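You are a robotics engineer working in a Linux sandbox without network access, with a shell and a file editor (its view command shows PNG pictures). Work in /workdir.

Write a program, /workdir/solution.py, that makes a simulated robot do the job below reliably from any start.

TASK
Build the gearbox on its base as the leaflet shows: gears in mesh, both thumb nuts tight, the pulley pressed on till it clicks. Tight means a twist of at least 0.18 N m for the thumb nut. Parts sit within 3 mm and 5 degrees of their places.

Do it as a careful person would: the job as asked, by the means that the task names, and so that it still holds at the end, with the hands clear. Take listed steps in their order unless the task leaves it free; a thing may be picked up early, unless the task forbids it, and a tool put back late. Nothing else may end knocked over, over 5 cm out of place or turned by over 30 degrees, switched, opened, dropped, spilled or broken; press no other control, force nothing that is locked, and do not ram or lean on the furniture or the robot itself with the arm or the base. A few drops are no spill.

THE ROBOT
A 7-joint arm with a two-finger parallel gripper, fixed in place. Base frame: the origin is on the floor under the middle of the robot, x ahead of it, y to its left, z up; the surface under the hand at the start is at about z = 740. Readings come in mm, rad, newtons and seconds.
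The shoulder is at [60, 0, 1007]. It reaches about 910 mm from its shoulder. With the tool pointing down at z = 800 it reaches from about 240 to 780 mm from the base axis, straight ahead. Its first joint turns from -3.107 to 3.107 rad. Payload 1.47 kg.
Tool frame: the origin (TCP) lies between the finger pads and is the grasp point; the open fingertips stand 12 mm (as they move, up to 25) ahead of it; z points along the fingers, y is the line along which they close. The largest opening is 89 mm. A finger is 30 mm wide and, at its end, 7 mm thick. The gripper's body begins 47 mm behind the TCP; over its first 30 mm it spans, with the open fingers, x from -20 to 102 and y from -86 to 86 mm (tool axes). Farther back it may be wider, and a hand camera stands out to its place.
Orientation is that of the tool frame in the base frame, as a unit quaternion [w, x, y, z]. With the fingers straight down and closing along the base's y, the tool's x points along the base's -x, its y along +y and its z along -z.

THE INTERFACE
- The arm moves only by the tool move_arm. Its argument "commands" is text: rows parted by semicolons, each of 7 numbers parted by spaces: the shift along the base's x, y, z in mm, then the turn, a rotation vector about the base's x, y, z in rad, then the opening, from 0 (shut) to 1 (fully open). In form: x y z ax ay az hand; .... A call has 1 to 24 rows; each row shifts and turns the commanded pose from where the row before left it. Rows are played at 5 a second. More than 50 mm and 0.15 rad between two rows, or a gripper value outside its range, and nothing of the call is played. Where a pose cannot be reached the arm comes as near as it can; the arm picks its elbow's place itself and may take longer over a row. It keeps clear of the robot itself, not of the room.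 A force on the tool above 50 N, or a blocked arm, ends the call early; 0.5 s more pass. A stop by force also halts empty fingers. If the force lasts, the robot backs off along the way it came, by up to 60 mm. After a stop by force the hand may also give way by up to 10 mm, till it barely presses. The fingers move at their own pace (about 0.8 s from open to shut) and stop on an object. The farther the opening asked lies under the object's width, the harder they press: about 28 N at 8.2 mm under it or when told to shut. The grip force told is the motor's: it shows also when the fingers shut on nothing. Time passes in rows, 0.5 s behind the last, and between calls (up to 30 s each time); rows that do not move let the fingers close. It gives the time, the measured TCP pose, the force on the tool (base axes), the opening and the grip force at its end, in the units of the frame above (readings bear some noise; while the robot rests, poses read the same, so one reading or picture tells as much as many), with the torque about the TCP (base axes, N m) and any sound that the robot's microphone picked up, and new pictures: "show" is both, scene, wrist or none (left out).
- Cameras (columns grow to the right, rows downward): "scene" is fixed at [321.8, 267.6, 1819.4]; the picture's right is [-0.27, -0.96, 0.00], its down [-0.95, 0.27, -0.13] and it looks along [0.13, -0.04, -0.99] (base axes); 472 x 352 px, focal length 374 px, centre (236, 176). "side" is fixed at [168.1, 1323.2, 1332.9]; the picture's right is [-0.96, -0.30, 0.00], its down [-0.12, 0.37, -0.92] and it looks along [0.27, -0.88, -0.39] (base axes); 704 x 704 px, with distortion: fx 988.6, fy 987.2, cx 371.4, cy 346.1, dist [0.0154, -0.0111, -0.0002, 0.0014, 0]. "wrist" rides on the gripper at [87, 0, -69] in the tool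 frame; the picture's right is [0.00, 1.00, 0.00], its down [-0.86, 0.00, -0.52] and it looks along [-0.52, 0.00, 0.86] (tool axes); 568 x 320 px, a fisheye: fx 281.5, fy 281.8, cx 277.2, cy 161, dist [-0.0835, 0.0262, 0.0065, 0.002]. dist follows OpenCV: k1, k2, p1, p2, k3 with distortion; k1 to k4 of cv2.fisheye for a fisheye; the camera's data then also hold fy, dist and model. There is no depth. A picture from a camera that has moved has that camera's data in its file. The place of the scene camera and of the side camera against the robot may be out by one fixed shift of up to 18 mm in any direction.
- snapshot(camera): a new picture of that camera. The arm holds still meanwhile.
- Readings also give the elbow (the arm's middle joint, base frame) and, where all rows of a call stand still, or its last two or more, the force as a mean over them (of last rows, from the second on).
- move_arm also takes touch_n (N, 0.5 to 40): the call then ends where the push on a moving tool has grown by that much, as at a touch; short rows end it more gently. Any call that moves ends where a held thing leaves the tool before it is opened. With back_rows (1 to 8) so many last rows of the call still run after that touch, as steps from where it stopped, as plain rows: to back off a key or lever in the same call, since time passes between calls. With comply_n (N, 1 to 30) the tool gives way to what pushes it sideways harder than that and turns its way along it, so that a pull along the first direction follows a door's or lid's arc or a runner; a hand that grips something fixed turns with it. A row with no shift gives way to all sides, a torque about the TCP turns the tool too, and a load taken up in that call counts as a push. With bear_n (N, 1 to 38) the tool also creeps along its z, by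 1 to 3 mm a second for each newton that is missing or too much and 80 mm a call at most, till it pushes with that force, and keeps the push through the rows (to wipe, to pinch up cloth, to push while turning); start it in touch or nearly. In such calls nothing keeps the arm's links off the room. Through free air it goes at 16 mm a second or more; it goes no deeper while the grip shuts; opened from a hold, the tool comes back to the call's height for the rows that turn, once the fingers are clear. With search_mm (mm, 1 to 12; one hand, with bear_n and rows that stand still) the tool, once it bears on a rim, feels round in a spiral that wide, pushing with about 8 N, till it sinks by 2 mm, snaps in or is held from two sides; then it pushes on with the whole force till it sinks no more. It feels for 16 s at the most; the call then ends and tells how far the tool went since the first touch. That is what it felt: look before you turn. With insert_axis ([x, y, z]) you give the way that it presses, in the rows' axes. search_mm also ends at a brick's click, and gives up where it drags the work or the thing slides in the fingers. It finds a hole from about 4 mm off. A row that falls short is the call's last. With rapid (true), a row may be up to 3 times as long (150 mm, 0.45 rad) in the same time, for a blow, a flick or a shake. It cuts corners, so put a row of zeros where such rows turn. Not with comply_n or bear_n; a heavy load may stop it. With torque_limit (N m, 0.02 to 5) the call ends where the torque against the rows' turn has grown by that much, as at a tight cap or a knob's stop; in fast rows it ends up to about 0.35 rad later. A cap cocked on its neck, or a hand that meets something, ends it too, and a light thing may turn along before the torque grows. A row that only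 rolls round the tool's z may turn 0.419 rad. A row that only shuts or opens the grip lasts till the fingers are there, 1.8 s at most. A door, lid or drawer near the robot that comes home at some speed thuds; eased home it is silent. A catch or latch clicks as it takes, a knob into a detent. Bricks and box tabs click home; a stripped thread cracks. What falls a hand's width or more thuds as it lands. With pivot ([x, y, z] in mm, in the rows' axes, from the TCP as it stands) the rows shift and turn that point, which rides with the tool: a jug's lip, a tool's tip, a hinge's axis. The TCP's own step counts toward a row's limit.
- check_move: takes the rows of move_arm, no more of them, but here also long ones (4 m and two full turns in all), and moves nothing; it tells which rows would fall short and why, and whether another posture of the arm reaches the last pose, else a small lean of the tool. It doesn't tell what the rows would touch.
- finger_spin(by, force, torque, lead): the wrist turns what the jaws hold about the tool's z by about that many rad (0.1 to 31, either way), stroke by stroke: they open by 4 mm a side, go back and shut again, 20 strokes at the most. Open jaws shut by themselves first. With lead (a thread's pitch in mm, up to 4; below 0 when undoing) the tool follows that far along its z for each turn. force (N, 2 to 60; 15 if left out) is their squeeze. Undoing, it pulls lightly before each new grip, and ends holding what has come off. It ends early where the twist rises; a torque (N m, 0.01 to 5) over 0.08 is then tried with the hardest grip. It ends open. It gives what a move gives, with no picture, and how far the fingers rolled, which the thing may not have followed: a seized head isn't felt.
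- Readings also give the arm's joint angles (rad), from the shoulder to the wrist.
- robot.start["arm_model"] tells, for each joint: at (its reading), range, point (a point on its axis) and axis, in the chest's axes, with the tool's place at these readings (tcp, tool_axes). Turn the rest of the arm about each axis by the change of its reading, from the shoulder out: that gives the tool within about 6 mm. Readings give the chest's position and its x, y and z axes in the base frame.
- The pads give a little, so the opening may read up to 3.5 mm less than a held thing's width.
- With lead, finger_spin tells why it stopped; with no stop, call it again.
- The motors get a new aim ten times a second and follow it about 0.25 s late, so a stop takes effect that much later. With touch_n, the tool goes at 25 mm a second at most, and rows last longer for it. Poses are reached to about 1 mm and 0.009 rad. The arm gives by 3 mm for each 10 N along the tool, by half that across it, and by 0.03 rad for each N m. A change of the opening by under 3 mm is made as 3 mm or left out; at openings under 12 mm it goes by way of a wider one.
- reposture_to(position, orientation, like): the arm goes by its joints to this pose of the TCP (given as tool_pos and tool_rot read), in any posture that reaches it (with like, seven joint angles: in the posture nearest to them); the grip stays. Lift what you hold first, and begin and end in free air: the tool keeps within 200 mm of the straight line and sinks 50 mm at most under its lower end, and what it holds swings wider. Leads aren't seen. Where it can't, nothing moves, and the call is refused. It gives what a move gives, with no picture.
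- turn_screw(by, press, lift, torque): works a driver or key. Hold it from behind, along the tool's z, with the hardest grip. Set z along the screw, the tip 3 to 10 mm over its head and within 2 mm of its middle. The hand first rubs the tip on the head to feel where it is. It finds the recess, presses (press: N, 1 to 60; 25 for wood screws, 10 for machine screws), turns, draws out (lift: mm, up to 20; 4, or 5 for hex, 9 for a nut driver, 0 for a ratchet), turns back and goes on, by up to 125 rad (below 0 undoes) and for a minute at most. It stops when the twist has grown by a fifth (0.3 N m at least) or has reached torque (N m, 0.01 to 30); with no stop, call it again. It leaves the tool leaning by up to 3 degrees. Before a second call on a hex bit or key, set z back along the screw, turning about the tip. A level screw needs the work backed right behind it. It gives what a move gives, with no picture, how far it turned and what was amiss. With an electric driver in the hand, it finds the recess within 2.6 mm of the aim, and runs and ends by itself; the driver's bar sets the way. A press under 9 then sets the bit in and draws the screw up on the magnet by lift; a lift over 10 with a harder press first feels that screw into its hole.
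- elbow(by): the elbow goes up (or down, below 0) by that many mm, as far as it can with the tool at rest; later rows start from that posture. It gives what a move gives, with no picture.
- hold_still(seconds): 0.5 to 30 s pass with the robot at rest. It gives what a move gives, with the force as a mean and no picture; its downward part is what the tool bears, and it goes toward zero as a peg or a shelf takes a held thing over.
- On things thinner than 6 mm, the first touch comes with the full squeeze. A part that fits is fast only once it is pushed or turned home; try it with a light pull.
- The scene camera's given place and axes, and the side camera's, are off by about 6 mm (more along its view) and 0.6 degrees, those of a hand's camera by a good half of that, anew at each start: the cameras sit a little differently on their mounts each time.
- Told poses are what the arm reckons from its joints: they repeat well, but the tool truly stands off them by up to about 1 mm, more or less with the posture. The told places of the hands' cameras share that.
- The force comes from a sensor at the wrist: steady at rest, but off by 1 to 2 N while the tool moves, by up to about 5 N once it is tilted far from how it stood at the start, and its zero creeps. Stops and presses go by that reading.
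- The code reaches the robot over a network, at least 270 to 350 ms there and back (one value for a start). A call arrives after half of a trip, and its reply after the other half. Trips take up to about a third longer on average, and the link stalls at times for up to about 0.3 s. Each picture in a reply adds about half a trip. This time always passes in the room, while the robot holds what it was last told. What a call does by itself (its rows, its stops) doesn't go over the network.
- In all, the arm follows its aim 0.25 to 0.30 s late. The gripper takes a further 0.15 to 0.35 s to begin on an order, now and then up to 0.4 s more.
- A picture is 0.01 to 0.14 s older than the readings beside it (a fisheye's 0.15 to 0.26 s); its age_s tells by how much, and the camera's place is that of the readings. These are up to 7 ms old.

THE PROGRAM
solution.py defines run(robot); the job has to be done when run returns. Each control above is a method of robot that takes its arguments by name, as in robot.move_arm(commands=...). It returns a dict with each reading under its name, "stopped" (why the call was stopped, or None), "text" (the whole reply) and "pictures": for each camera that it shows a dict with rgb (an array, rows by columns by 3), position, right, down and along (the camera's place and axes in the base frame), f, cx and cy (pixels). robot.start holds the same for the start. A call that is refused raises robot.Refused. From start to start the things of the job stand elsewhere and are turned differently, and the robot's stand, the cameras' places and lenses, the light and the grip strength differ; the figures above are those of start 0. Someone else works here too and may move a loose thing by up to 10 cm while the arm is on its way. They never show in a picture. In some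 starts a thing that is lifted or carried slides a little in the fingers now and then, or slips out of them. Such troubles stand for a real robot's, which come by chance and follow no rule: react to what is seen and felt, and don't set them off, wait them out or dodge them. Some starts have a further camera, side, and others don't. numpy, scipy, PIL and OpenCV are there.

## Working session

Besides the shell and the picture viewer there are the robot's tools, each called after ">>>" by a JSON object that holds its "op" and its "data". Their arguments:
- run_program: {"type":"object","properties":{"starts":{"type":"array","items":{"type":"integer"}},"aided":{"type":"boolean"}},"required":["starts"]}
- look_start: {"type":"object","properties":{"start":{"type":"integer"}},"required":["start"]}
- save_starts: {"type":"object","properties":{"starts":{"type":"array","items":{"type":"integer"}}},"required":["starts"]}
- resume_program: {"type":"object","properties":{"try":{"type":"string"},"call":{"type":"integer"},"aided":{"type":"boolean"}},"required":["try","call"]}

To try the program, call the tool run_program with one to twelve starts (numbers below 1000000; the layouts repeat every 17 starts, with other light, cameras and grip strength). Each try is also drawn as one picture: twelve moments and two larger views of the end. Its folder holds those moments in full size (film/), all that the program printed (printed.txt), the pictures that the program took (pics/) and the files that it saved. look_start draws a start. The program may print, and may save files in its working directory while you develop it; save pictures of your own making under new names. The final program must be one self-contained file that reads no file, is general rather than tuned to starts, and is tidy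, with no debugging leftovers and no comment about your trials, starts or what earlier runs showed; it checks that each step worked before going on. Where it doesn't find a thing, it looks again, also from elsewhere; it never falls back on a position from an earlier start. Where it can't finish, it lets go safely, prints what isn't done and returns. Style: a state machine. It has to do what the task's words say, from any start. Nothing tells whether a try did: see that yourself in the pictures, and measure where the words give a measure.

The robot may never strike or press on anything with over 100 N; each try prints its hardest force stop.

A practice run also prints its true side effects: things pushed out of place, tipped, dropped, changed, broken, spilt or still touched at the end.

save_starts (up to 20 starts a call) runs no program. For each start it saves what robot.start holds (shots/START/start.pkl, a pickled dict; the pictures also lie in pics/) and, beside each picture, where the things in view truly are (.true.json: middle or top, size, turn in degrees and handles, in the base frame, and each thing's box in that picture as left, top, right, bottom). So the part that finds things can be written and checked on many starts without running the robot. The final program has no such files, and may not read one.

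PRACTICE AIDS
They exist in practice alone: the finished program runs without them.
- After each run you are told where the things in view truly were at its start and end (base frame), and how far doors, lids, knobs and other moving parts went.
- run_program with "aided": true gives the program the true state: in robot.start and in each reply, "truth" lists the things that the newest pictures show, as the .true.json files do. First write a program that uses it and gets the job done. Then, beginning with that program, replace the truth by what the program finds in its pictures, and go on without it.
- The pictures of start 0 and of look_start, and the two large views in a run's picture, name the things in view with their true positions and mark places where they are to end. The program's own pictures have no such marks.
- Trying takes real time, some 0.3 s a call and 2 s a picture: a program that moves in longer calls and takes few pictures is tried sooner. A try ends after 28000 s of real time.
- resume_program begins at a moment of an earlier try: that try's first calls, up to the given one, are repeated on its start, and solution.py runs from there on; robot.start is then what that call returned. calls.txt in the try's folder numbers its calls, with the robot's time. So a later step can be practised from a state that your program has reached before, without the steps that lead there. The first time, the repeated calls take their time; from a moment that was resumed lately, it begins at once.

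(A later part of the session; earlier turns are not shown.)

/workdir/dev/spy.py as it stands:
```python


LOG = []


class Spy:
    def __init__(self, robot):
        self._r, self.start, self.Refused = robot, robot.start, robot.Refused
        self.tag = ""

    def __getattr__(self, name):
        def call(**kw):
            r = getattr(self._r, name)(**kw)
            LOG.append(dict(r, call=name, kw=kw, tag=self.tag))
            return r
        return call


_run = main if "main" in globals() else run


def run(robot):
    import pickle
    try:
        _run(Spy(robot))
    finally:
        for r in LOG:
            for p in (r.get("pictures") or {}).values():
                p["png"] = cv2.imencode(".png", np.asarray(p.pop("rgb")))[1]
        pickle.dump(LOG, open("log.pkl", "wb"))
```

```bash
cd /workdir && ls -la . src dev && cat dev/build.sh && wc -l src/*.py dev/*.py
```

```text
.:
total 60
drwxr-xr-x  9 agent agent  4096 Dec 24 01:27 .
drwxr-xr-x 22 root  root   4096 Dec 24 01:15 ..
drwxr-xr-x  2 agent agent  4096 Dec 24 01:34 dev
drwxr-xr-x  2 agent agent  4096 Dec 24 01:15 pics
drwxr-xr-x 17 agent agent  4096 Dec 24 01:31 runs
drwxr-xr-x 19 agent agent  4096 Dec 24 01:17 shots
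-rw-r--r--  1 agent agent 19126 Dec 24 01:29 solution.py
drwxr-xr-x  2 agent agent  4096 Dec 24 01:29 src
drwxr-xr-x  3 agent agent  4096 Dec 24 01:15 start0
drwxr-xr-x  2 agent agent  4096 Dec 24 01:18 view

dev:
total 72
drwxr-xr-x 2 agent agent 4096 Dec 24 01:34 .
drwxr-xr-x 9 agent agent 4096 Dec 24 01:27 ..
-rw-r--r-- 1 agent agent 5048 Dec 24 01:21 base.py
-rwxr-xr-x 1 agent agent  261 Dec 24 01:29 build.sh
-rw-r--r-- 1 agent agent 4295 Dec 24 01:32 cal.pkl
-rw-r--r-- 1 agent agent 1361 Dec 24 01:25 cal0.py
-rw-r--r-- 1 agent agent 2428 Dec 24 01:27 cal1.py
-rw-r--r-- 1 agent agent 1505 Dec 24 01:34 det0.py
-rw-r--r-- 1 agent agent 1249 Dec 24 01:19 exp1.py
-rw-r--r-- 1 agent agent 2261 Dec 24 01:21 exp2.py
-rw-r--r-- 1 agent agent  968 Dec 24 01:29 exp3.py
-rw-r--r-- 1 agent agent 2582 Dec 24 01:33 load.py
-rw-r--r-- 1 agent agent 4091 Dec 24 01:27 meas.py
-rw-r--r-- 1 agent agent  815 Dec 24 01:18 mosaic.py
-rw-r--r-- 1 agent agent  278 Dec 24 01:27 mount16.pkl
-rw-r--r-- 1 agent agent  696 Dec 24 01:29 spy.py

src:
total 44
drwxr-xr-x 2 agent agent  4096 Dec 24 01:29 .
drwxr-xr-x 9 agent agent  4096 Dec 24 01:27 ..
-rw-r--r-- 1 agent agent 10787 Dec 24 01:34 p1_geometry.py
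-rw-r--r-- 1 agent agent  6075 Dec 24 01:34 p2_shapes.py
-rw-r--r-- 1 agent agent 11505 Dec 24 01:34 p3_vision.py
-rw-r--r-- 1 agent agent  3746 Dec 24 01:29 p5_arm.py
#!/bin/bash
# build.sh final | [dev files]
cd /workdir
if [ "$1" == final ]; then cat src/p*.py > solution.py; else cat src/p*.py "$@" dev/spy.py > solution.py; fi
python3 -c "import ast;ast.parse(open('/workdir/solution.py').read())" && wc -l solution.py
date
  278 src/p1_geometry.py
  119 src/p2_shapes.py
  221 src/p3_vision.py
   86 src/p5_arm.py
  136 dev/base.py
   25 dev/cal0.py
   41 dev/cal1.py
   22 dev/det0.py
   25 dev/exp1.py
   37 dev/exp2.py
   19 dev/exp3.py
   46 dev/load.py
   55 dev/meas.py
   17 dev/mosaic.py
   30 dev/spy.py
 1157 total
```

```bash
cd /workdir && cat src/p1_geometry.py src/p2_shapes.py
```

```text
"""Builds the gearbox of the leaflet with the wrist camera and the wrist force sensor.

Lengths are in mm, angles in rad, forces in N. A tool pose is a TCP position, a heading (the
compass direction of the camera side of the hand) and a pitch (0 with the fingers straight down).
"""
import itertools
import math
from dataclasses import dataclass, field, replace

import cv2
import numpy as np
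from scipy.spatial.transform import Rotation

# ---------------------------------------------------------------- geometry

UP = np.array([0.0, 0.0, 1.0])
DEG = math.pi / 180
TABLE_Z = 740.0


def vec(*values):
    return np.array(values, float)


def norm(v):
    return np.linalg.norm(v, axis=-1)


def unit(v):
    return v / (np.linalg.norm(v, axis=-1, keepdims=True) + 1e-12)


def rot(rotation_vector):
    return Rotation.from_rotvec(rotation_vector).as_matrix()


def rotvec(matrix):
    return Rotation.from_matrix(matrix).as_rotvec()


def wrap(angle, period=2 * math.pi):
    return (angle + period / 2) % period - period / 2


def compass(angle):
    """Level unit vectors at these angles from the x axis."""
    return np.stack([np.cos(angle), np.sin(angle), np.zeros_like(angle, float)], -1)


def bearing_of(v):
    return math.atan2(v[1], v[0])


def swing(a, b):
    """The shortest rotation that takes the direction a to the direction b."""
    axis = np.cross(a, b)
    if norm(axis) < 1e-9:
        axis = 1e-9 * np.cross(a, (1.0, 0.1, 0.0))
    return rot(axis / norm(axis) * math.atan2(norm(axis), a @ b))


def grid(*ranges):
    return np.stack(np.meshgrid(*ranges, indexing="ij"), -1).reshape(-1, len(ranges)).astype(float)


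@dataclass(frozen=True, eq=False)
class Frame:
    """A rigid pose: an origin, and axes as columns."""
    p: np.ndarray
    R: np.ndarray = field(default_factory=lambda: np.eye(3))

    def out(self, local):
        return np.asarray(local, float) @ self.R.T + self.p

    def into(self, world):
        return (np.asarray(world, float) - self.p) @ self.R

    def __matmul__(self, other):
        return Frame(self.out(other.p), self.R @ other.R)

    def inverse(self):
        return Frame(-self.p @ self.R, self.R.T)

    def moved(self, shift=(0, 0, 0), turn=(0, 0, 0), pivot=None):
        turned, pivot = rot(turn), self.p if pivot is None else pivot
        return Frame(pivot + turned @ (self.p - pivot) + shift, turned @ self.R)

    @property
    def axis(self):
        return self.R[:, 2]

    @property
    def tilt(self):
        return math.acos(np.clip(self.R[2, 2], -1, 1))

    @property
    def yaw(self):
        return bearing_of(self.R[:, 0])


# ---------------------------------------------------------------- the hand and its camera

FULL_OPENING = 88.8
CAMERA_PITCH = 0.5436
NOMINAL_MOUNT = Frame(vec(86.7, 0, -69.3), rot((0, -CAMERA_PITCH, 0)) @ rot((0, 0, math.pi / 2)))


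def tool_axes(heading, pitch=0.0):
    x = math.cos(pitch) * compass(heading) + math.sin(pitch) * UP
    z = math.sin(pitch) * compass(heading) - math.cos(pitch) * UP
    return np.column_stack([x, np.cross(z, x), z])


def tip_reach(opening):
    """How far the fingertips, which swing on 55 mm links, stand ahead of the TCP."""
    return math.sqrt(55.0 ** 2 - (opening / 2 - 9.0) ** 2) - 29.9


def finger_boxes(opening):
    """One finger as boxes (low corner, high corner) in the tool frame; the other is its mirror."""
    pad, tip = opening / 2, tip_reach(opening)
    return np.array([[(-16, pad, tip - 18), (16, pad + 6.5, tip)],
                     [(-16, pad, tip - 40), (16, pad + 12, tip - 18)],
                     [(-16, pad, tip - 60), (16, pad + 19, tip - 40)],
                     [(-14, pad + 8, tip - 90), (14, pad + 42, tip - 54)]])


def corners(box):
    return grid(*np.transpose(box))


class View:
    """A wrist picture with its fisheye model, its pose and the pixels that the fingers leave free."""

    def __init__(self, picture, tool, opening, mount):
        self.image = np.asarray(picture["rgb"], np.float32)
        self.smooth = cv2.GaussianBlur(self.image, (0, 0), 0.6)
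        self.focal = vec(picture["f"], picture["fy"])
        self.centre = vec(picture["cx"], picture["cy"])
        self.dist = np.asarray(picture["dist"], float)
        self.tool, self.camera = tool, tool @ mount
        self.colours = None
        self.size = self.image.shape[:2]
        fingers = [tool.out(corners(box) * (1, side, 1)) for box in finger_boxes(opening) for side in (-1, 1)]
        lens = self.camera.out(circle(170, 100, spacing=20)[0])
        self.free = self.silhouette([lens]) & ~self.silhouette(fingers, grow=2)

    def project(self, points):
        q = self.camera.into(points)
        off_axis = np.hypot(q[..., 0], q[..., 1]) + 1e-9
        angle = np.arctan2(off_axis, q[..., 2])
        return q[..., :2] * (angle * self._stretch(angle) / off_axis)[..., None] * self.focal + self.centre

    def _stretch(self, angle):
        k, s = self.dist, np.minimum(angle, 1.4) ** 2
        return 1 + s * (k[0] + s * (k[1] + s * (k[2] + s * k[3])))

    def _rays(self, pixels):
        xy = (np.asarray(pixels, float) - self.centre) / self.focal
        radius = angle = norm(xy) + 1e-9
        for _ in range(5):
            angle = radius / self._stretch(angle)
        return np.concatenate([xy * (np.sin(angle) / radius)[..., None], np.cos(angle)[..., None]], -1)

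    def ray(self, pixels):
        return self._rays(pixels) @ self.camera.R.T

    def on_level(self, pixels, z):
        ray = self.ray(pixels)
        return self.camera.p + ray * ((z - self.camera.p[2]) / np.minimum(ray[..., 2], -0.05))[..., None]

    def silhouette(self, solids, grow=0):
        """The pixels covered by these convex point sets."""
        mask = np.zeros(self.size, np.uint8)
        for solid in solids:
            hull = cv2.convexHull(np.round(self.project(solid) * 16).astype(np.int32))
            cv2.fillConvexPoly(mask, hull, 1, shift=4)
        return (cv2.dilate(mask, np.ones((2 * grow + 1,) * 2, np.uint8)) if grow else mask) > 0

    def lookup(self, mask, pixels):
        """The mask's values at these pixels; zero beyond the picture."""
        column, row = np.moveaxis(np.round(pixels).astype(int), -1, 0)
        inside = (row >= 2) & (row < self.size[0] - 2) & (column >= 2) & (column < self.size[1] - 2)
        return mask[row * inside, column * inside] * inside

    def sees(self, points):
        return self.lookup(self.free, self.project(points))

    def sample(self, pixels):
        """Colours at a two-dimensional array of pixels."""
        return cv2.remap(self.smooth, pixels.astype(np.float32), None, cv2.INTER_CUBIC, borderMode=cv2.BORDER_REPLICATE)


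# ---------------------------------------------------------------- fitting outlines to pictures

def match_edges(view, points, tangents, blur):
    """Looks across each model edge for a picture edge within about `blur` pixels.

    Gives for each point its sensitivity (pixels across the edge per mm of motion), the pixels it is
    off by and a weight from 0 to 1 for how clear the edge is.
    """
    across = unit(np.cross(points - view.camera.p, tangents))
    pixels, ahead, aside = view.project(np.stack([points, points + 0.1 * tangents, points + 0.1 * across]))
    along = unit(ahead - pixels)
    normal = along[:, ::-1] * (1, -1)
    sensitivity = across * (10 * np.sum((aside - pixels) * normal, 1))[:, None]
    steps = np.arange(-math.ceil(5 * blur) - 3, math.ceil(5 * blur) + 4) / 2
    line = pixels[:, None] + steps[:, None] * normal[:, None]
    left, right = (view.sample(line + side * along[:, None]) for side in (-0.5, 0.5))
    profile = (left + right) / 2
    strength = norm(profile[:, 2:] - profile[:, :-2])
    strength = np.maximum(strength - 0.7 * norm(left - right)[:, 1:-1], 0)
    before, peak, after = strength[:, :-2], strength[:, 1:-1], strength[:, 2:]
    place = steps[2:-2] + 0.25 * (after - before) / np.maximum(2 * peak - before - after, 1e-3)
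    floor = 3 + 0.04 * norm(profile[:, 2:-2])
    clear = ((peak >= before) & (peak > after)) * peak ** 2 / (peak ** 2 + floor ** 2)
    vote = clear * np.exp(-0.5 * np.minimum((place / blur) ** 2, 50))
    best = np.arange(len(points)), np.argmax(vote * np.sqrt(peak), 1)
    return sensitivity, np.where(vote[best] > 0, place[best], 0), vote[best]


def visible_outline(shape, pose, view):
    points, tangents = shape.outline(pose.into(view.camera.p))
    points, tangents = pose.out(points), tangents @ pose.R.T
    seen = view.sees(points)
    return points[seen], tangents[seen]


def fit_pose(shape, pose, views, freedom, blurs=(3, 2.2, 1.5, 1, 0.8, 0.8)):
    """Moves the pose till the shape's outline lies on the pictures' edges.

    The columns of `freedom` are the allowed motions (shift, turn), each as large as it is likely to
    be. Gives the pose and the share of the outline that found an edge.
    """
    amount, score = np.zeros(freedom.shape[1]), 0.0
    for blur in blurs:
        rows, offsets, weights = [], [], []
        pivot = pose.out(shape.middle)
        for view in views:
            points, tangents = visible_outline(shape, pose, view)
            if len(points):
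                sensitivity, offset, weight = match_edges(view, points, tangents, blur)
                rows.append(np.hstack([sensitivity, np.cross(points - pivot, sensitivity)]) @ freedom)
                offsets.append(offset)
                weights.append(weight)
        if not rows:
            return pose, 0.0
        rows, offsets, weights = np.vstack(rows), np.hstack(offsets), np.hstack(weights)
        step = np.linalg.solve(rows.T * weights @ rows + np.eye(len(amount)), rows.T @ (weights * offsets) - amount)
        amount += step
        pose = pose.moved(*np.split(freedom @ step, 2), pivot)
        score = weights.sum() / (len(weights) + 5)
    return pose, score


def freedoms(shifts=(), turns=()):
    return np.array([np.r_[s, 0, 0, 0] for s in shifts] + [np.r_[0, 0, 0, t] for t in turns], float).T


def circle(radius, height, centre=(0, 0), spacing=2.0):
    angles = np.linspace(0, 2 * math.pi, max(16, int(2 * math.pi * radius / spacing)), endpoint=False)
    return radius * compass(angles) + (*centre, height), compass(angles + math.pi / 2)


def segment(a, b, spacing=2.0):
    a, b = vec(*a), vec(*b)
    count = max(1, int(norm(b - a) / spacing))
    return a + np.outer((np.arange(count) + 0.5) / count, b - a), np.tile(unit(b - a), (count, 1))


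def rectangle(x0, x1, y0, y1, height, corner=1.0, spacing=3.0):
    return ([segment((x, y0 + corner, height), (x, y1 - corner, height), spacing) for x in (x0, x1)]
            + [segment((x0 + corner, y, height), (x1 - corner, y, height), spacing / 2) for y in (y0, y1)])


def joined(edges):
    return tuple(np.vstack(side) for side in zip(*edges))


# ---------------------------------------------------------------- the parts of the kit

HOLE_PITCH = 38.45
STUD_Y = 80.0
BASE_HEIGHT = 22.0
BOARD_HEIGHT = 11.0


class Base:
    """The base's blue deck and its yellow label; x runs away from the label, y towards MOTOR."""
    middle = vec(0, 0, 0)
    deck = joined([circle(11.93, 0, (0, y * HOLE_PITCH)) for y in (-1, 0, 1)] + rectangle(-28, 28, -92.8, 92.8, 0, corner=9))
    label = joined(rectangle(-43, -30.66, -100.1, 100.1, -11.7, spacing=1.5))

    def outline(self, eye):
        points, tangents = self.label
        crossing = points + (eye - points) * (-points[:, 2:] / (eye[2] - points[:, 2:]))
        shown = (abs(crossing[:, 0]) > 29.5) | (abs(crossing[:, 1]) > 95)
        return joined([self.deck, (points[shown], tangents[shown])])


BASE = Base()


@dataclass(frozen=True)
class Band:
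    """A cylindrical section of a part. Teeth stand on it from `root` out to `radius`."""
    radius: float
    low: float
    high: float
    painted: bool = True
    teeth: int = 0
    root: float = 0.0


class Turned:
    """A round part, as a stack of bands along z from its foot."""

    def __init__(self, name, colour, bands, grip, bore=0.0, rings=(), either_way=False):
        self.name, self.colour, self.bands, self.grip = name, colour, bands, bands[grip]
        self.bore, self.either_way = bore, either_way
        self.height, self.radius = bands[-1].high, max(b.radius for b in bands)
        self.middle = vec(0, 0, self.height / 2)
        painted = [b for b in bands if b.painted]
        self.heart = UP * np.average([(b.low + b.high) / 2 for b in painted], weights=[b.radius * (b.high - b.low) for b in painted])
        rims = [(b.root or b.radius - 0.1, h) for b in bands for h in (b.low, b.high)]
        rims += [(bore, h) for h in (0, self.height) if bore] + list(rings)
        self.rims = joined([circle(r, h) for r, h in rims])
        self.solids = np.array([[b.radius * compass(a) + UP * h for a in np.arange(20) * math.pi / 10 for h in (b.low, b.high)] for b in bands])
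        self.skin = np.vstack([circle(r, h, spacing=3)[0] for b in bands for r, h in
                               [(b.radius, h) for h in np.linspace(b.low, b.high, 2 + int((b.high - b.low) / 6))]
                               + [(r, b.high) for r in np.arange(b.radius - 6, 3, -6)]])

    def outline(self, eye):
        edges = [self.rims]
        distance = norm(eye[:2])
        for band in self.bands:
            if distance > band.radius + 1 and band.high - band.low > 3 and not band.teeth:
                for side in (-1, 1):
                    flank = band.radius * compass(bearing_of(eye) + side * math.acos(band.radius / distance))
                    edges.append(segment(flank + UP * band.low, flank + UP * band.high, 2 * norm(eye) / distance))
        points, tangents = joined(edges)
        shown = ~self.hides(points, eye)
        return points[shown], tangents[shown]

    def hides(self, points, eye):
        ray = eye - points
        nearest = -np.sum(points[:, :2] * ray[:, :2], 1) / (np.sum(ray[:, :2] ** 2, 1) + 1e-9)
        hidden = np.zeros(len(points), bool)
        for band in self.bands:
            a, b = ((h - points[:, 2]) / (ray[:, 2] + 1e-9) for h in (band.low + 0.05, band.high - 0.05))
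            enter, leave = np.maximum(np.minimum(a, b), 0), np.minimum(np.maximum(a, b), 1)
            closest = points[:, :2] + np.clip(nearest, enter, leave)[:, None] * ray[:, :2]
            hidden |= (enter < leave) & (norm(closest) < band.radius - 0.25)
        return hidden


class Plate:
    """The bearing plate, lengthwise along y."""
    name, colour, either_way = "bearing plate", "blue", True
    height, radius, bore = 6.0, 96.0, 0.0
    middle = heart = vec(0, 0, 3)
    grip = Band(28, 0, 6)
    bands = [grip]
    solids = np.array([[(sx * (20 + 8 * math.cos(a)), sy * (85 + 8 * math.sin(a)), h) for sx in (-1, 1) for sy in (-1, 1)
                        for a in (0, 0.8, 1.57) for h in (0, 6)]])
    skin = grid(np.linspace(-28, 28, 11), np.linspace(-93, 93, 38), (0, 6))
    face = joined([circle(11.93, 0, (0, y * HOLE_PITCH)) for y in (-1, 0, 1)] + [circle(5.05, 0, (0, y * STUD_Y)) for y in (-1, 1)]
                  + rectangle(-28, 28, -92.8, 92.8, 0, corner=9))

    def outline(self, eye):
        return self.face[0] + UP * (5.8 if eye[2] > 3 else 0.2), self.face[1]

    def hides(self, points, eye):
        reach = (3 - points[:, 2:]) / (eye[2] - points[:, 2:])
        crossing = points + (eye - points) * reach
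        return (reach[:, 0] > 0) & (abs(crossing[:, 0]) < 30) & (abs(crossing[:, 1]) < 95)


def shaft(length, middle, painted=False):
    """The bands of an 8 mm shaft with chamfered ends around its middle bands."""
    return [Band(3, 0, 1.5, painted), Band(4, 1.5, middle[0].low, painted), *middle,
            Band(4, middle[-1].high, length - 1.5, painted), Band(3, length - 1.5, length, painted)]


BEARING = Turned("flange bearing", "red", [Band(11, 0, 5), Band(14, 5, 13)], 1, 4.5, [(r, 13.2) for r in (6.3, 9.2, 11.05)])
PINION = Turned("pinion shaft", "gold", shaft(78, [Band(14, 12.5, 24, teeth=12, root=9.2), Band(6, 24, 48, False)]), -2)
PLAIN_SHAFT = Turned("plain shaft", "steel", shaft(70, [Band(7, 11, 12.7)], True), -2)
HEX_SHAFT = Turned("hex shaft", "black", shaft(84, [Band(8.5, 11, 12.7), Band(5.5, 12.7, 39)], True), -2)
WIDE_SPACER = Turned("wide spacer", "green", [Band(9, 0, 12)], 0, 7.0, either_way=True)
NARROW_SPACER = Turned("narrow spacer", "gold", [Band(7, 0, 12)], 0, 4.3, either_way=True)
DOUBLE_GEAR = Turned("double gear", "white", [Band(28, 0, 10, teeth=26, root=23.1), Band(14, 10, 24, teeth=12, root=9.1)], 0, 4.2)
OUTPUT_GEAR = Turned("output gear", "orange", [Band(28, 0, 10, teeth=26, root=23.1), Band(11, 10, 24)], 1, 5.8)
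STANDOFF = Turned("long standoff", "steel", [Band(7, 0, 48)], 0, 4.3, either_way=True)
NUT = Turned("thumb nut", "gold", [Band(8, 0, 4.5), Band(14.2, 4.5, 14.5)], 1, 4.45)
PULLEY = Turned("pulley", "black", [Band(16.1, 0, 14.6)], 0, 4.6, either_way=True)
PLATE = Plate()
```

```bash
cd /workdir && cat src/p3_vision.py src/p5_arm.py
```

```text
# ---------------------------------------------------------------- colours and maps

WOOD = vec(220, 200, 150)


def wood_colour(views):
    """How the bench looks to this camera in this light."""
    pixels = np.vstack([v.smooth[v.free][::7] for v in views]) + 6
    red, blue = np.log(pixels[:, 0] / pixels[:, 1]), np.log(pixels[:, 2] / pixels[:, 1])
    woody = (abs(red - 0.08) < 0.11) & (abs(blue + 0.27) < 0.15) & (pixels[:, 1] > np.median(pixels[:, 1]))
    return np.median(pixels[woody], 0) - 6 if woody.any() else WOOD


def filled(mask, bridge=3, largest=math.inf):
    """The mask without specks, and with its holes up to `largest` pixels filled."""
    mask = cv2.medianBlur(mask.astype(np.uint8), 3)
    mask = cv2.morphologyEx(mask, cv2.MORPH_CLOSE, cv2.getStructuringElement(cv2.MORPH_ELLIPSE, (bridge, bridge)))
    contours, tree = cv2.findContours(mask, cv2.RETR_CCOMP, cv2.CHAIN_APPROX_SIMPLE)
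    for i, contour in enumerate(contours):
        if tree[0, i, 3] >= 0 and cv2.contourArea(contour) < largest:
            cv2.drawContours(mask, contours, i, 1, cv2.FILLED)
    return mask > 0


def name_colours(view, wood):
    """Gives the view one mask for each colour of the kit."""
    r, g, b = np.moveaxis(view.smooth * (WOOD / wood).astype(np.float32) + 6, -1, 0)
    warm, yellow, value = np.log(r / g), np.log(g / b), np.maximum(np.maximum(r, g), b)
    bench = (abs(warm - 0.10) < 0.07) & (abs(yellow - 0.32) < 0.13)
    board = (abs(warm - 0.26) < 0.09) & (abs(yellow - 0.08 - 1.3 * warm) < 0.1)
    level = np.r_[value[bench & view.free & (value > 70)], 1.45 * value[board & view.free & (value > 70)], 220]
    value = value / np.median(level)
    neutral = (abs(warm) < 0.065) & (abs(yellow - 0.03) < 0.13)
    masks = {
        "red": (warm > 0.22) & (warm > 1.5 * yellow + 0.06) & (value > 0.12),
        "orange": (warm > 0.35) & (yellow > 0.75 * warm) & (yellow < 2.7 * warm) & (value > np.where(warm > 0.7, 0.3, 0.6)),
        "gold": ((yellow > 2.1 * warm + 0.3) | ((yellow > 1) & (yellow > 2 * warm))) & (warm > -0.1) & (warm < 0.75) & (value > 0.25),
        "green": (warm < -0.12) & (yellow > 0.25) & (value > 0.1),
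        "blue": (warm < -0.25) & (yellow < -0.12) & (value > 0.15),
        "white": neutral & (value > 0.55),
        "steel": neutral & (value > 0.3),
        "black": ((value < 0.3) & (abs(warm - 0.2) < 0.35)) | (neutral & (value < 0.6)),
    }
    view.colours = {name: filled(mask & view.free, 5, 4000) for name, mask in masks.items()}
    view.colours.update(bench=bench & (value > 0.35), board=board & (value > 0.3))
    return view


class Map:
    """A level grid of square cells around a centre."""

    def __init__(self, centre, half_x, half_y, cell):
        self.cell, self.corner = cell, vec(centre[0] - half_x, centre[1] - half_y)
        xs, ys = np.arange(0, 2 * half_x + 1, cell), np.arange(0, 2 * half_y + 1, cell)
        self.shape, self.xy = (len(xs), len(ys)), grid(xs, ys) + self.corner

    def at(self, z):
        return np.c_[self.xy, np.broadcast_to(z, len(self.xy))]

    def paint(self, views, colours, z):
        """The cells that any view shows in one of these colours, were they at height z."""
        hits = np.zeros(len(self.xy), bool)
        for view in views:
            hits |= view.lookup(view.free & np.any([view.colours[c] for c in colours], 0), view.project(self.at(z)))
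        return hits.reshape(self.shape)

    def read(self, layer, points):
        index = np.clip(np.round((points[..., :2] - self.corner) / self.cell).astype(int), 0, np.array(self.shape) - 1)
        return layer[index[..., 0], index[..., 1]]

    def rectangles(self, mask, z, size, slack):
        """Poses of the patches of the mask that measure about `size` along their x and y."""
        mask = cv2.morphologyEx(filled(mask).astype(np.uint8), cv2.MORPH_OPEN, np.ones((5, 5), np.uint8))
        for contour in cv2.findContours(mask, cv2.RETR_EXTERNAL, cv2.CHAIN_APPROX_SIMPLE)[0]:
            centre, sides, angle = cv2.minAreaRect((contour[:, 0, ::-1] * self.cell + self.corner).astype(np.float32))
            for quarter, measured in enumerate((sides, sides[::-1])):
                if np.all(abs(np.subtract(measured, size)) < slack):
                    yield Frame(vec(*centre, z), rot(UP * wrap((angle + 90 * quarter) * DEG, math.pi)))


# ---------------------------------------------------------------- finding the base and calibrating

X, Y = vec(1, 0, 0), vec(0, 1, 0)
SLIDING = freedoms([5 * X, 5 * Y], [0.1 * UP])
LEVEL = freedoms([5 * X, 5 * Y, 5 * UP], [0.1 * UP])
SHIFTING = freedoms([5 * X, 5 * Y, 5 * UP])
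TUMBLING = freedoms([5 * X, 5 * Y, 5 * UP], [0.5 * X, 0.5 * Y, 0.5 * UP])


def find_base(view):
    """The rough pose of the blue deck that has a yellow label beside it."""
    area, z = Map(view.camera.p, 350, 600, 2.0), TABLE_Z + BASE_HEIGHT
    for deck in area.rectangles(area.paint([view], ["blue"], z), z, (58, 188), 20):
        for pose in (deck, deck.moved(turn=UP * math.pi)):
            labels = [pose.out(segment((x, -90, -11.7), (x, 90, -11.7))[0]) for x in (-41, -37, -33)]
            if max(view.lookup(view.colours["gold"], view.project(label)).mean() for label in labels) > 0.4:
                return pose
    return None


def calibrate(views, base):
    """Fits the base's pose and the camera's seat on the hand to pictures from several sides."""
    mount = NOMINAL_MOUNT
    for blur in (14, 12, 10, 8, 6, 5, 4, 3, 2, 1.5, 1, 0.8, 0.8):
        rows, offsets, weights = [], [], []
        for view in views:
            view.camera = view.tool @ mount
            points, tangents = visible_outline(BASE, base, view)
            if len(points):
                sensitivity, offset, weight = match_edges(view, points, tangents, blur)
                rows.append(np.hstack([sensitivity, np.cross(points - base.p, sensitivity), -sensitivity @ view.tool.R,
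                                       -np.cross(points - view.camera.p, sensitivity) @ view.tool.R]))
                offsets.append(offset)
                weights.append(weight)
        rows, offsets, weights = np.vstack(rows), np.hstack(offsets), np.hstack(weights)
        damping = np.diag(vec(1, 1, 10, 1e6, 1e6, 1e3, 1, 1, 1, 1e6, 1e6, 1e6) * (blur ** 2 if blur > 2 else 0.001))
        step = np.linalg.solve(rows.T * weights @ rows + damping, rows.T @ (weights * offsets))
        base, mount = base.moved(step[:3], step[3:6]), mount.moved(step[6:9], step[9:])
    return base, mount, weights.mean()


# ---------------------------------------------------------------- finding loose parts

@dataclass(eq=False)
class Part:
    kind: object
    pose: Frame
    score: float = 1.0

    @property
    def centre(self):
        return self.pose.out(self.kind.middle)

    @property
    def skin(self):
        return self.pose.out(self.kind.skin)

    def contains(self, point, margin):
        x, y, z = self.pose.into(point)
        if self.kind is PLATE:
            return abs(x) < 28 + margin and abs(y) < 93 + margin and abs(z - 3) < 3 + margin
        return any(math.hypot(x, y) < b.radius + margin and b.low - margin < z < b.high + margin for b in self.kind.bands)


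def best_views(views, point, count=4):
    return sorted((v for v in views if v.sees(point)), key=lambda v: norm(v.camera.p - point))[:count]


def colour_spots(views, colour, area, size):
    """Places where all views agree on a patch of this colour about `size` across, clearest first."""
    levels = TABLE_Z + np.arange(4, 108, 4)
    total, count = np.zeros((2, len(levels), len(area.xy)), np.float32)
    for view in views:
        height = view.camera.p[2] - TABLE_Z
        sigma = 0.3 * size * view.focal[0] / height
        patch = cv2.GaussianBlur(view.colours[colour].astype(np.float32), (0, 0), sigma)
        patch = np.sqrt(np.maximum(patch - 0.6 * cv2.GaussianBlur(patch, (0, 0), 3 * sigma), 0))
        near = np.flatnonzero(norm(area.xy - view.camera.p[:2]) < 1.15 * height + 30)
        pixels = view.project(np.dstack([np.tile(area.xy[near], (len(levels), 1, 1)), np.tile(levels[:, None], len(near))]))
        vote = view.lookup(np.where(view.free, patch + 1, 0), pixels)
        total[:, near] += np.maximum(vote - 1, 0)
        count[:, near] += vote > 0
    agreed = total / (np.maximum(count, 2) + 0.3)
    strength = agreed.max(0).reshape(area.shape)
    window = np.ones((2 * int(size / 2 / area.cell) + 1,) * 2, np.uint8)
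    peaks = np.flatnonzero((strength >= cv2.dilate(strength, window)) & (strength > 0.3))
    return [vec(*area.xy[i], levels[agreed[:, i].argmax()]) for i in sorted(peaks, key=lambda i: -strength.flat[i])]


def colour_match(kind, pose, views):
    """How well the part's colour fills its silhouette without spilling over it, from 0 to 1."""
    inside = area = spilt = 0
    for view in views:
        body = view.silhouette([pose.out(s) for s, band in zip(kind.solids, kind.bands) if band.painted])
        halo = cv2.dilate(body.astype(np.uint8), np.ones((11, 11), np.uint8)) > cv2.dilate(body.astype(np.uint8), np.ones((3, 3), np.uint8))
        inside += np.count_nonzero(body & view.colours[kind.colour])
        spilt += np.count_nonzero(halo & view.colours[kind.colour])
        area += np.count_nonzero(body & view.free)
    mirrors_bench = kind.colour == "steel" and abs(pose.axis[2]) > 0.7
    return min(1.0, inside / ((0.2 if mirrors_bench else 0.85) * area + spilt + 1))


def fit_part(kind, pose, views, freedom, blurs=(3, 2.2, 1.5, 1, 0.8, 0.8)):
    """The part fitted from a first guess, scored by its edges and its colour."""
    pose, edges = fit_pose(kind, pose, views, freedom, blurs)
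    if kind.either_way and pose.axis[2] < 0:
        pose = pose @ Frame(UP * kind.height, rot(Y * math.pi))
    part = Part(kind, pose, edges * (0.3 + 0.7 * colour_match(kind, pose, views)))
    if part.skin[:, 2].min() < TABLE_Z - 3:
        part.score /= 2
    return part


def best_of(parts):
    return max(parts, key=lambda part: part.score, default=None)


def fit_upright(kind, spot, views):
    """The best fit of a part that stands on the bench or on a board and has its colour at the spot."""
    feet = [z for z in (TABLE_Z, TABLE_Z + BOARD_HEIGHT) if z - 8 < spot[2] < z + kind.height + 12]
    guesses = [fit_pose(kind, Frame(vec(*spot[:2], z)), views, SLIDING[:, :2], (4, 3, 2))[0] for z in feet]
    return best_of(fit_part(kind, guess, views, SHIFTING, (1.5, 1, 0.8, 0.8)) for guess in guesses)


def fit_any_way(kind, spot, views):
    """The best fit of a part that may lean, lie or stand on its head around the spot."""
    slender = kind.height > 3 * kind.radius
    tilts, turns = ((70, 90, 110), 24) if slender else ((25, 55, 90, 125), 8)
    axes = [UP, -UP] + [math.sin(t * DEG) * compass(a) + math.cos(t * DEG) * UP for t in tilts for a in np.arange(turns) * 2 * math.pi / turns]
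    rough = []
    for axis in axes:
        if axis[2] > -0.01 or not kind.either_way:
            turned = swing(UP, axis)
            for slide in (-20, -10, 0, 10, 20) if slender and kind is not PINION else (0,):
                rough.append(Frame(spot - turned @ kind.heart + slide * axis, turned))
    if len(rough) > 80:
        rough = sorted(rough, key=lambda pose: -colour_match(kind, pose, views[:2]))[:30]
    fits = sorted((fit_part(kind, pose, views[:3], TUMBLING, (4, 3, 2.2, 1.5)) for pose in rough), key=lambda part: -part.score)
    return best_of(fit_part(kind, part.pose, views, TUMBLING, (3, 2.2, 2.2, 1.5, 1.5, 1, 0.8, 0.8)) for part in fits[:5])


# ---------------------------------------------------------------- moving the arm

SHOULDER = vec(60, 0, 1007)
WRIST_REACH = 638.0
HEADING_RANGE = 140 * DEG


def azimuth(point):
    return bearing_of(point - SHOULDER)


def heading_of(pose):
    """The tool's heading, counted so that the last joint stays away from its ends."""
    outward = azimuth(pose.p)
    return outward + wrap(bearing_of(swing(pose.axis, -UP) @ pose.R[:, 0]) - outward)


def within_reach(pose):
    flange = pose.p - 247 * pose.axis - SHOULDER
    wrist = flange - 76 * unit(flange - (flange @ pose.axis) * pose.axis)
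    return 190 < norm(wrist) < WRIST_REACH and abs(heading_of(pose) - azimuth(pose.p)) < HEADING_RANGE


class Arm:
    """Turns goal poses into rows, and keeps track of the pose that the motors were last told."""

    def __init__(self, robot):
        self.robot = robot
        self.mount = NOMINAL_MOUNT
        self.sounds = ""
        self.note(robot.start)
        self.aim, self.grip = self.pose, self.opening
        rough = azimuth(self.pose.p) - robot.start["joint angles"][6]
        self.heading = rough + wrap(heading_of(self.pose) - rough)

    def note(self, reply):
        self.reply = reply
        self.pose = Frame(vec(*reply["tool_pos"]), Rotation.from_quat(np.roll(reply["tool_rot"], -1)).as_matrix())
        self.opening = float(reply["opening"])
        self.force = vec(*reply["contact_force"])

    def view(self, reply=None):
        picture = (reply or self.reply)["pictures"]["wrist"]
        axes = Rotation.from_matrix(np.column_stack([picture[k] for k in ("right", "down", "along")])).as_matrix()
        return View(picture, Frame(self.pose.p, axes @ NOMINAL_MOUNT.R.T), self.opening, self.mount)

    def path(self, goals, step=40.0, turn=0.14):
        """Poses, with their headings, at most one row apart from the aim through the goals."""
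        poses = [(self.aim, self.heading)]
        for goal in goals:
            start, heading = poses[-1]
            a = np.r_[start.p, rotvec(swing(-UP, start.axis)), heading]
            b = np.r_[goal.p, rotvec(swing(-UP, goal.axis)), heading_of(goal)]
            count = max(1, math.ceil(norm((b - a)[:3]) / step), math.ceil((norm((b - a)[3:6]) + abs(b - a)[6]) / turn))
            for x in np.linspace(a, b, count + 1)[1:]:
                poses.append((Frame(x[:3], rot(x[3:6]) @ tool_axes(x[6])), x[6]))
        return poses

    def rows(self, poses):
        grip = float(np.clip(self.grip / FULL_OPENING, 0, 1))
        return "; ".join(" ".join(f"{v:.5f}" for v in (*(b.p - a.p), *rotvec(b.R @ a.R.T), grip))
                         for (a, _), (b, _) in zip(poses, poses[1:]))

    def move(self, *goals, grip=None, step=40.0, turn=0.14, rest=0, look=False, **options):
        """Goes through the goals; tells whether it got to the end without a stop."""
        self.grip = self.grip if grip is None else grip
        poses = self.path(goals, step, turn)
        poses += poses[-1:] * max(rest, 2 * look, not goals)
        for first in range(0, len(poses) - 1, 24):
            leg = poses[first:first + 25]
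            if look and first + 25 >= len(poses):
                options["show"] = "wrist"
            self.note(self.robot.move_arm(commands=self.rows(leg), **options))
            self.aim, self.heading = leg[-1]
            if self.reply["stopped"]:
                self.resync()
                return False
        if norm(self.force) < 4:
            gain = 0.3 if norm(self.pose.p - self.aim.p) < 2 else 1.0
            self.aim = self.aim.moved(gain * (self.pose.p - self.aim.p), gain * rotvec(self.pose.R @ self.aim.R.T))
        return True

    def resync(self):
        self.aim, self.heading = self.pose, heading_of(self.pose)
```

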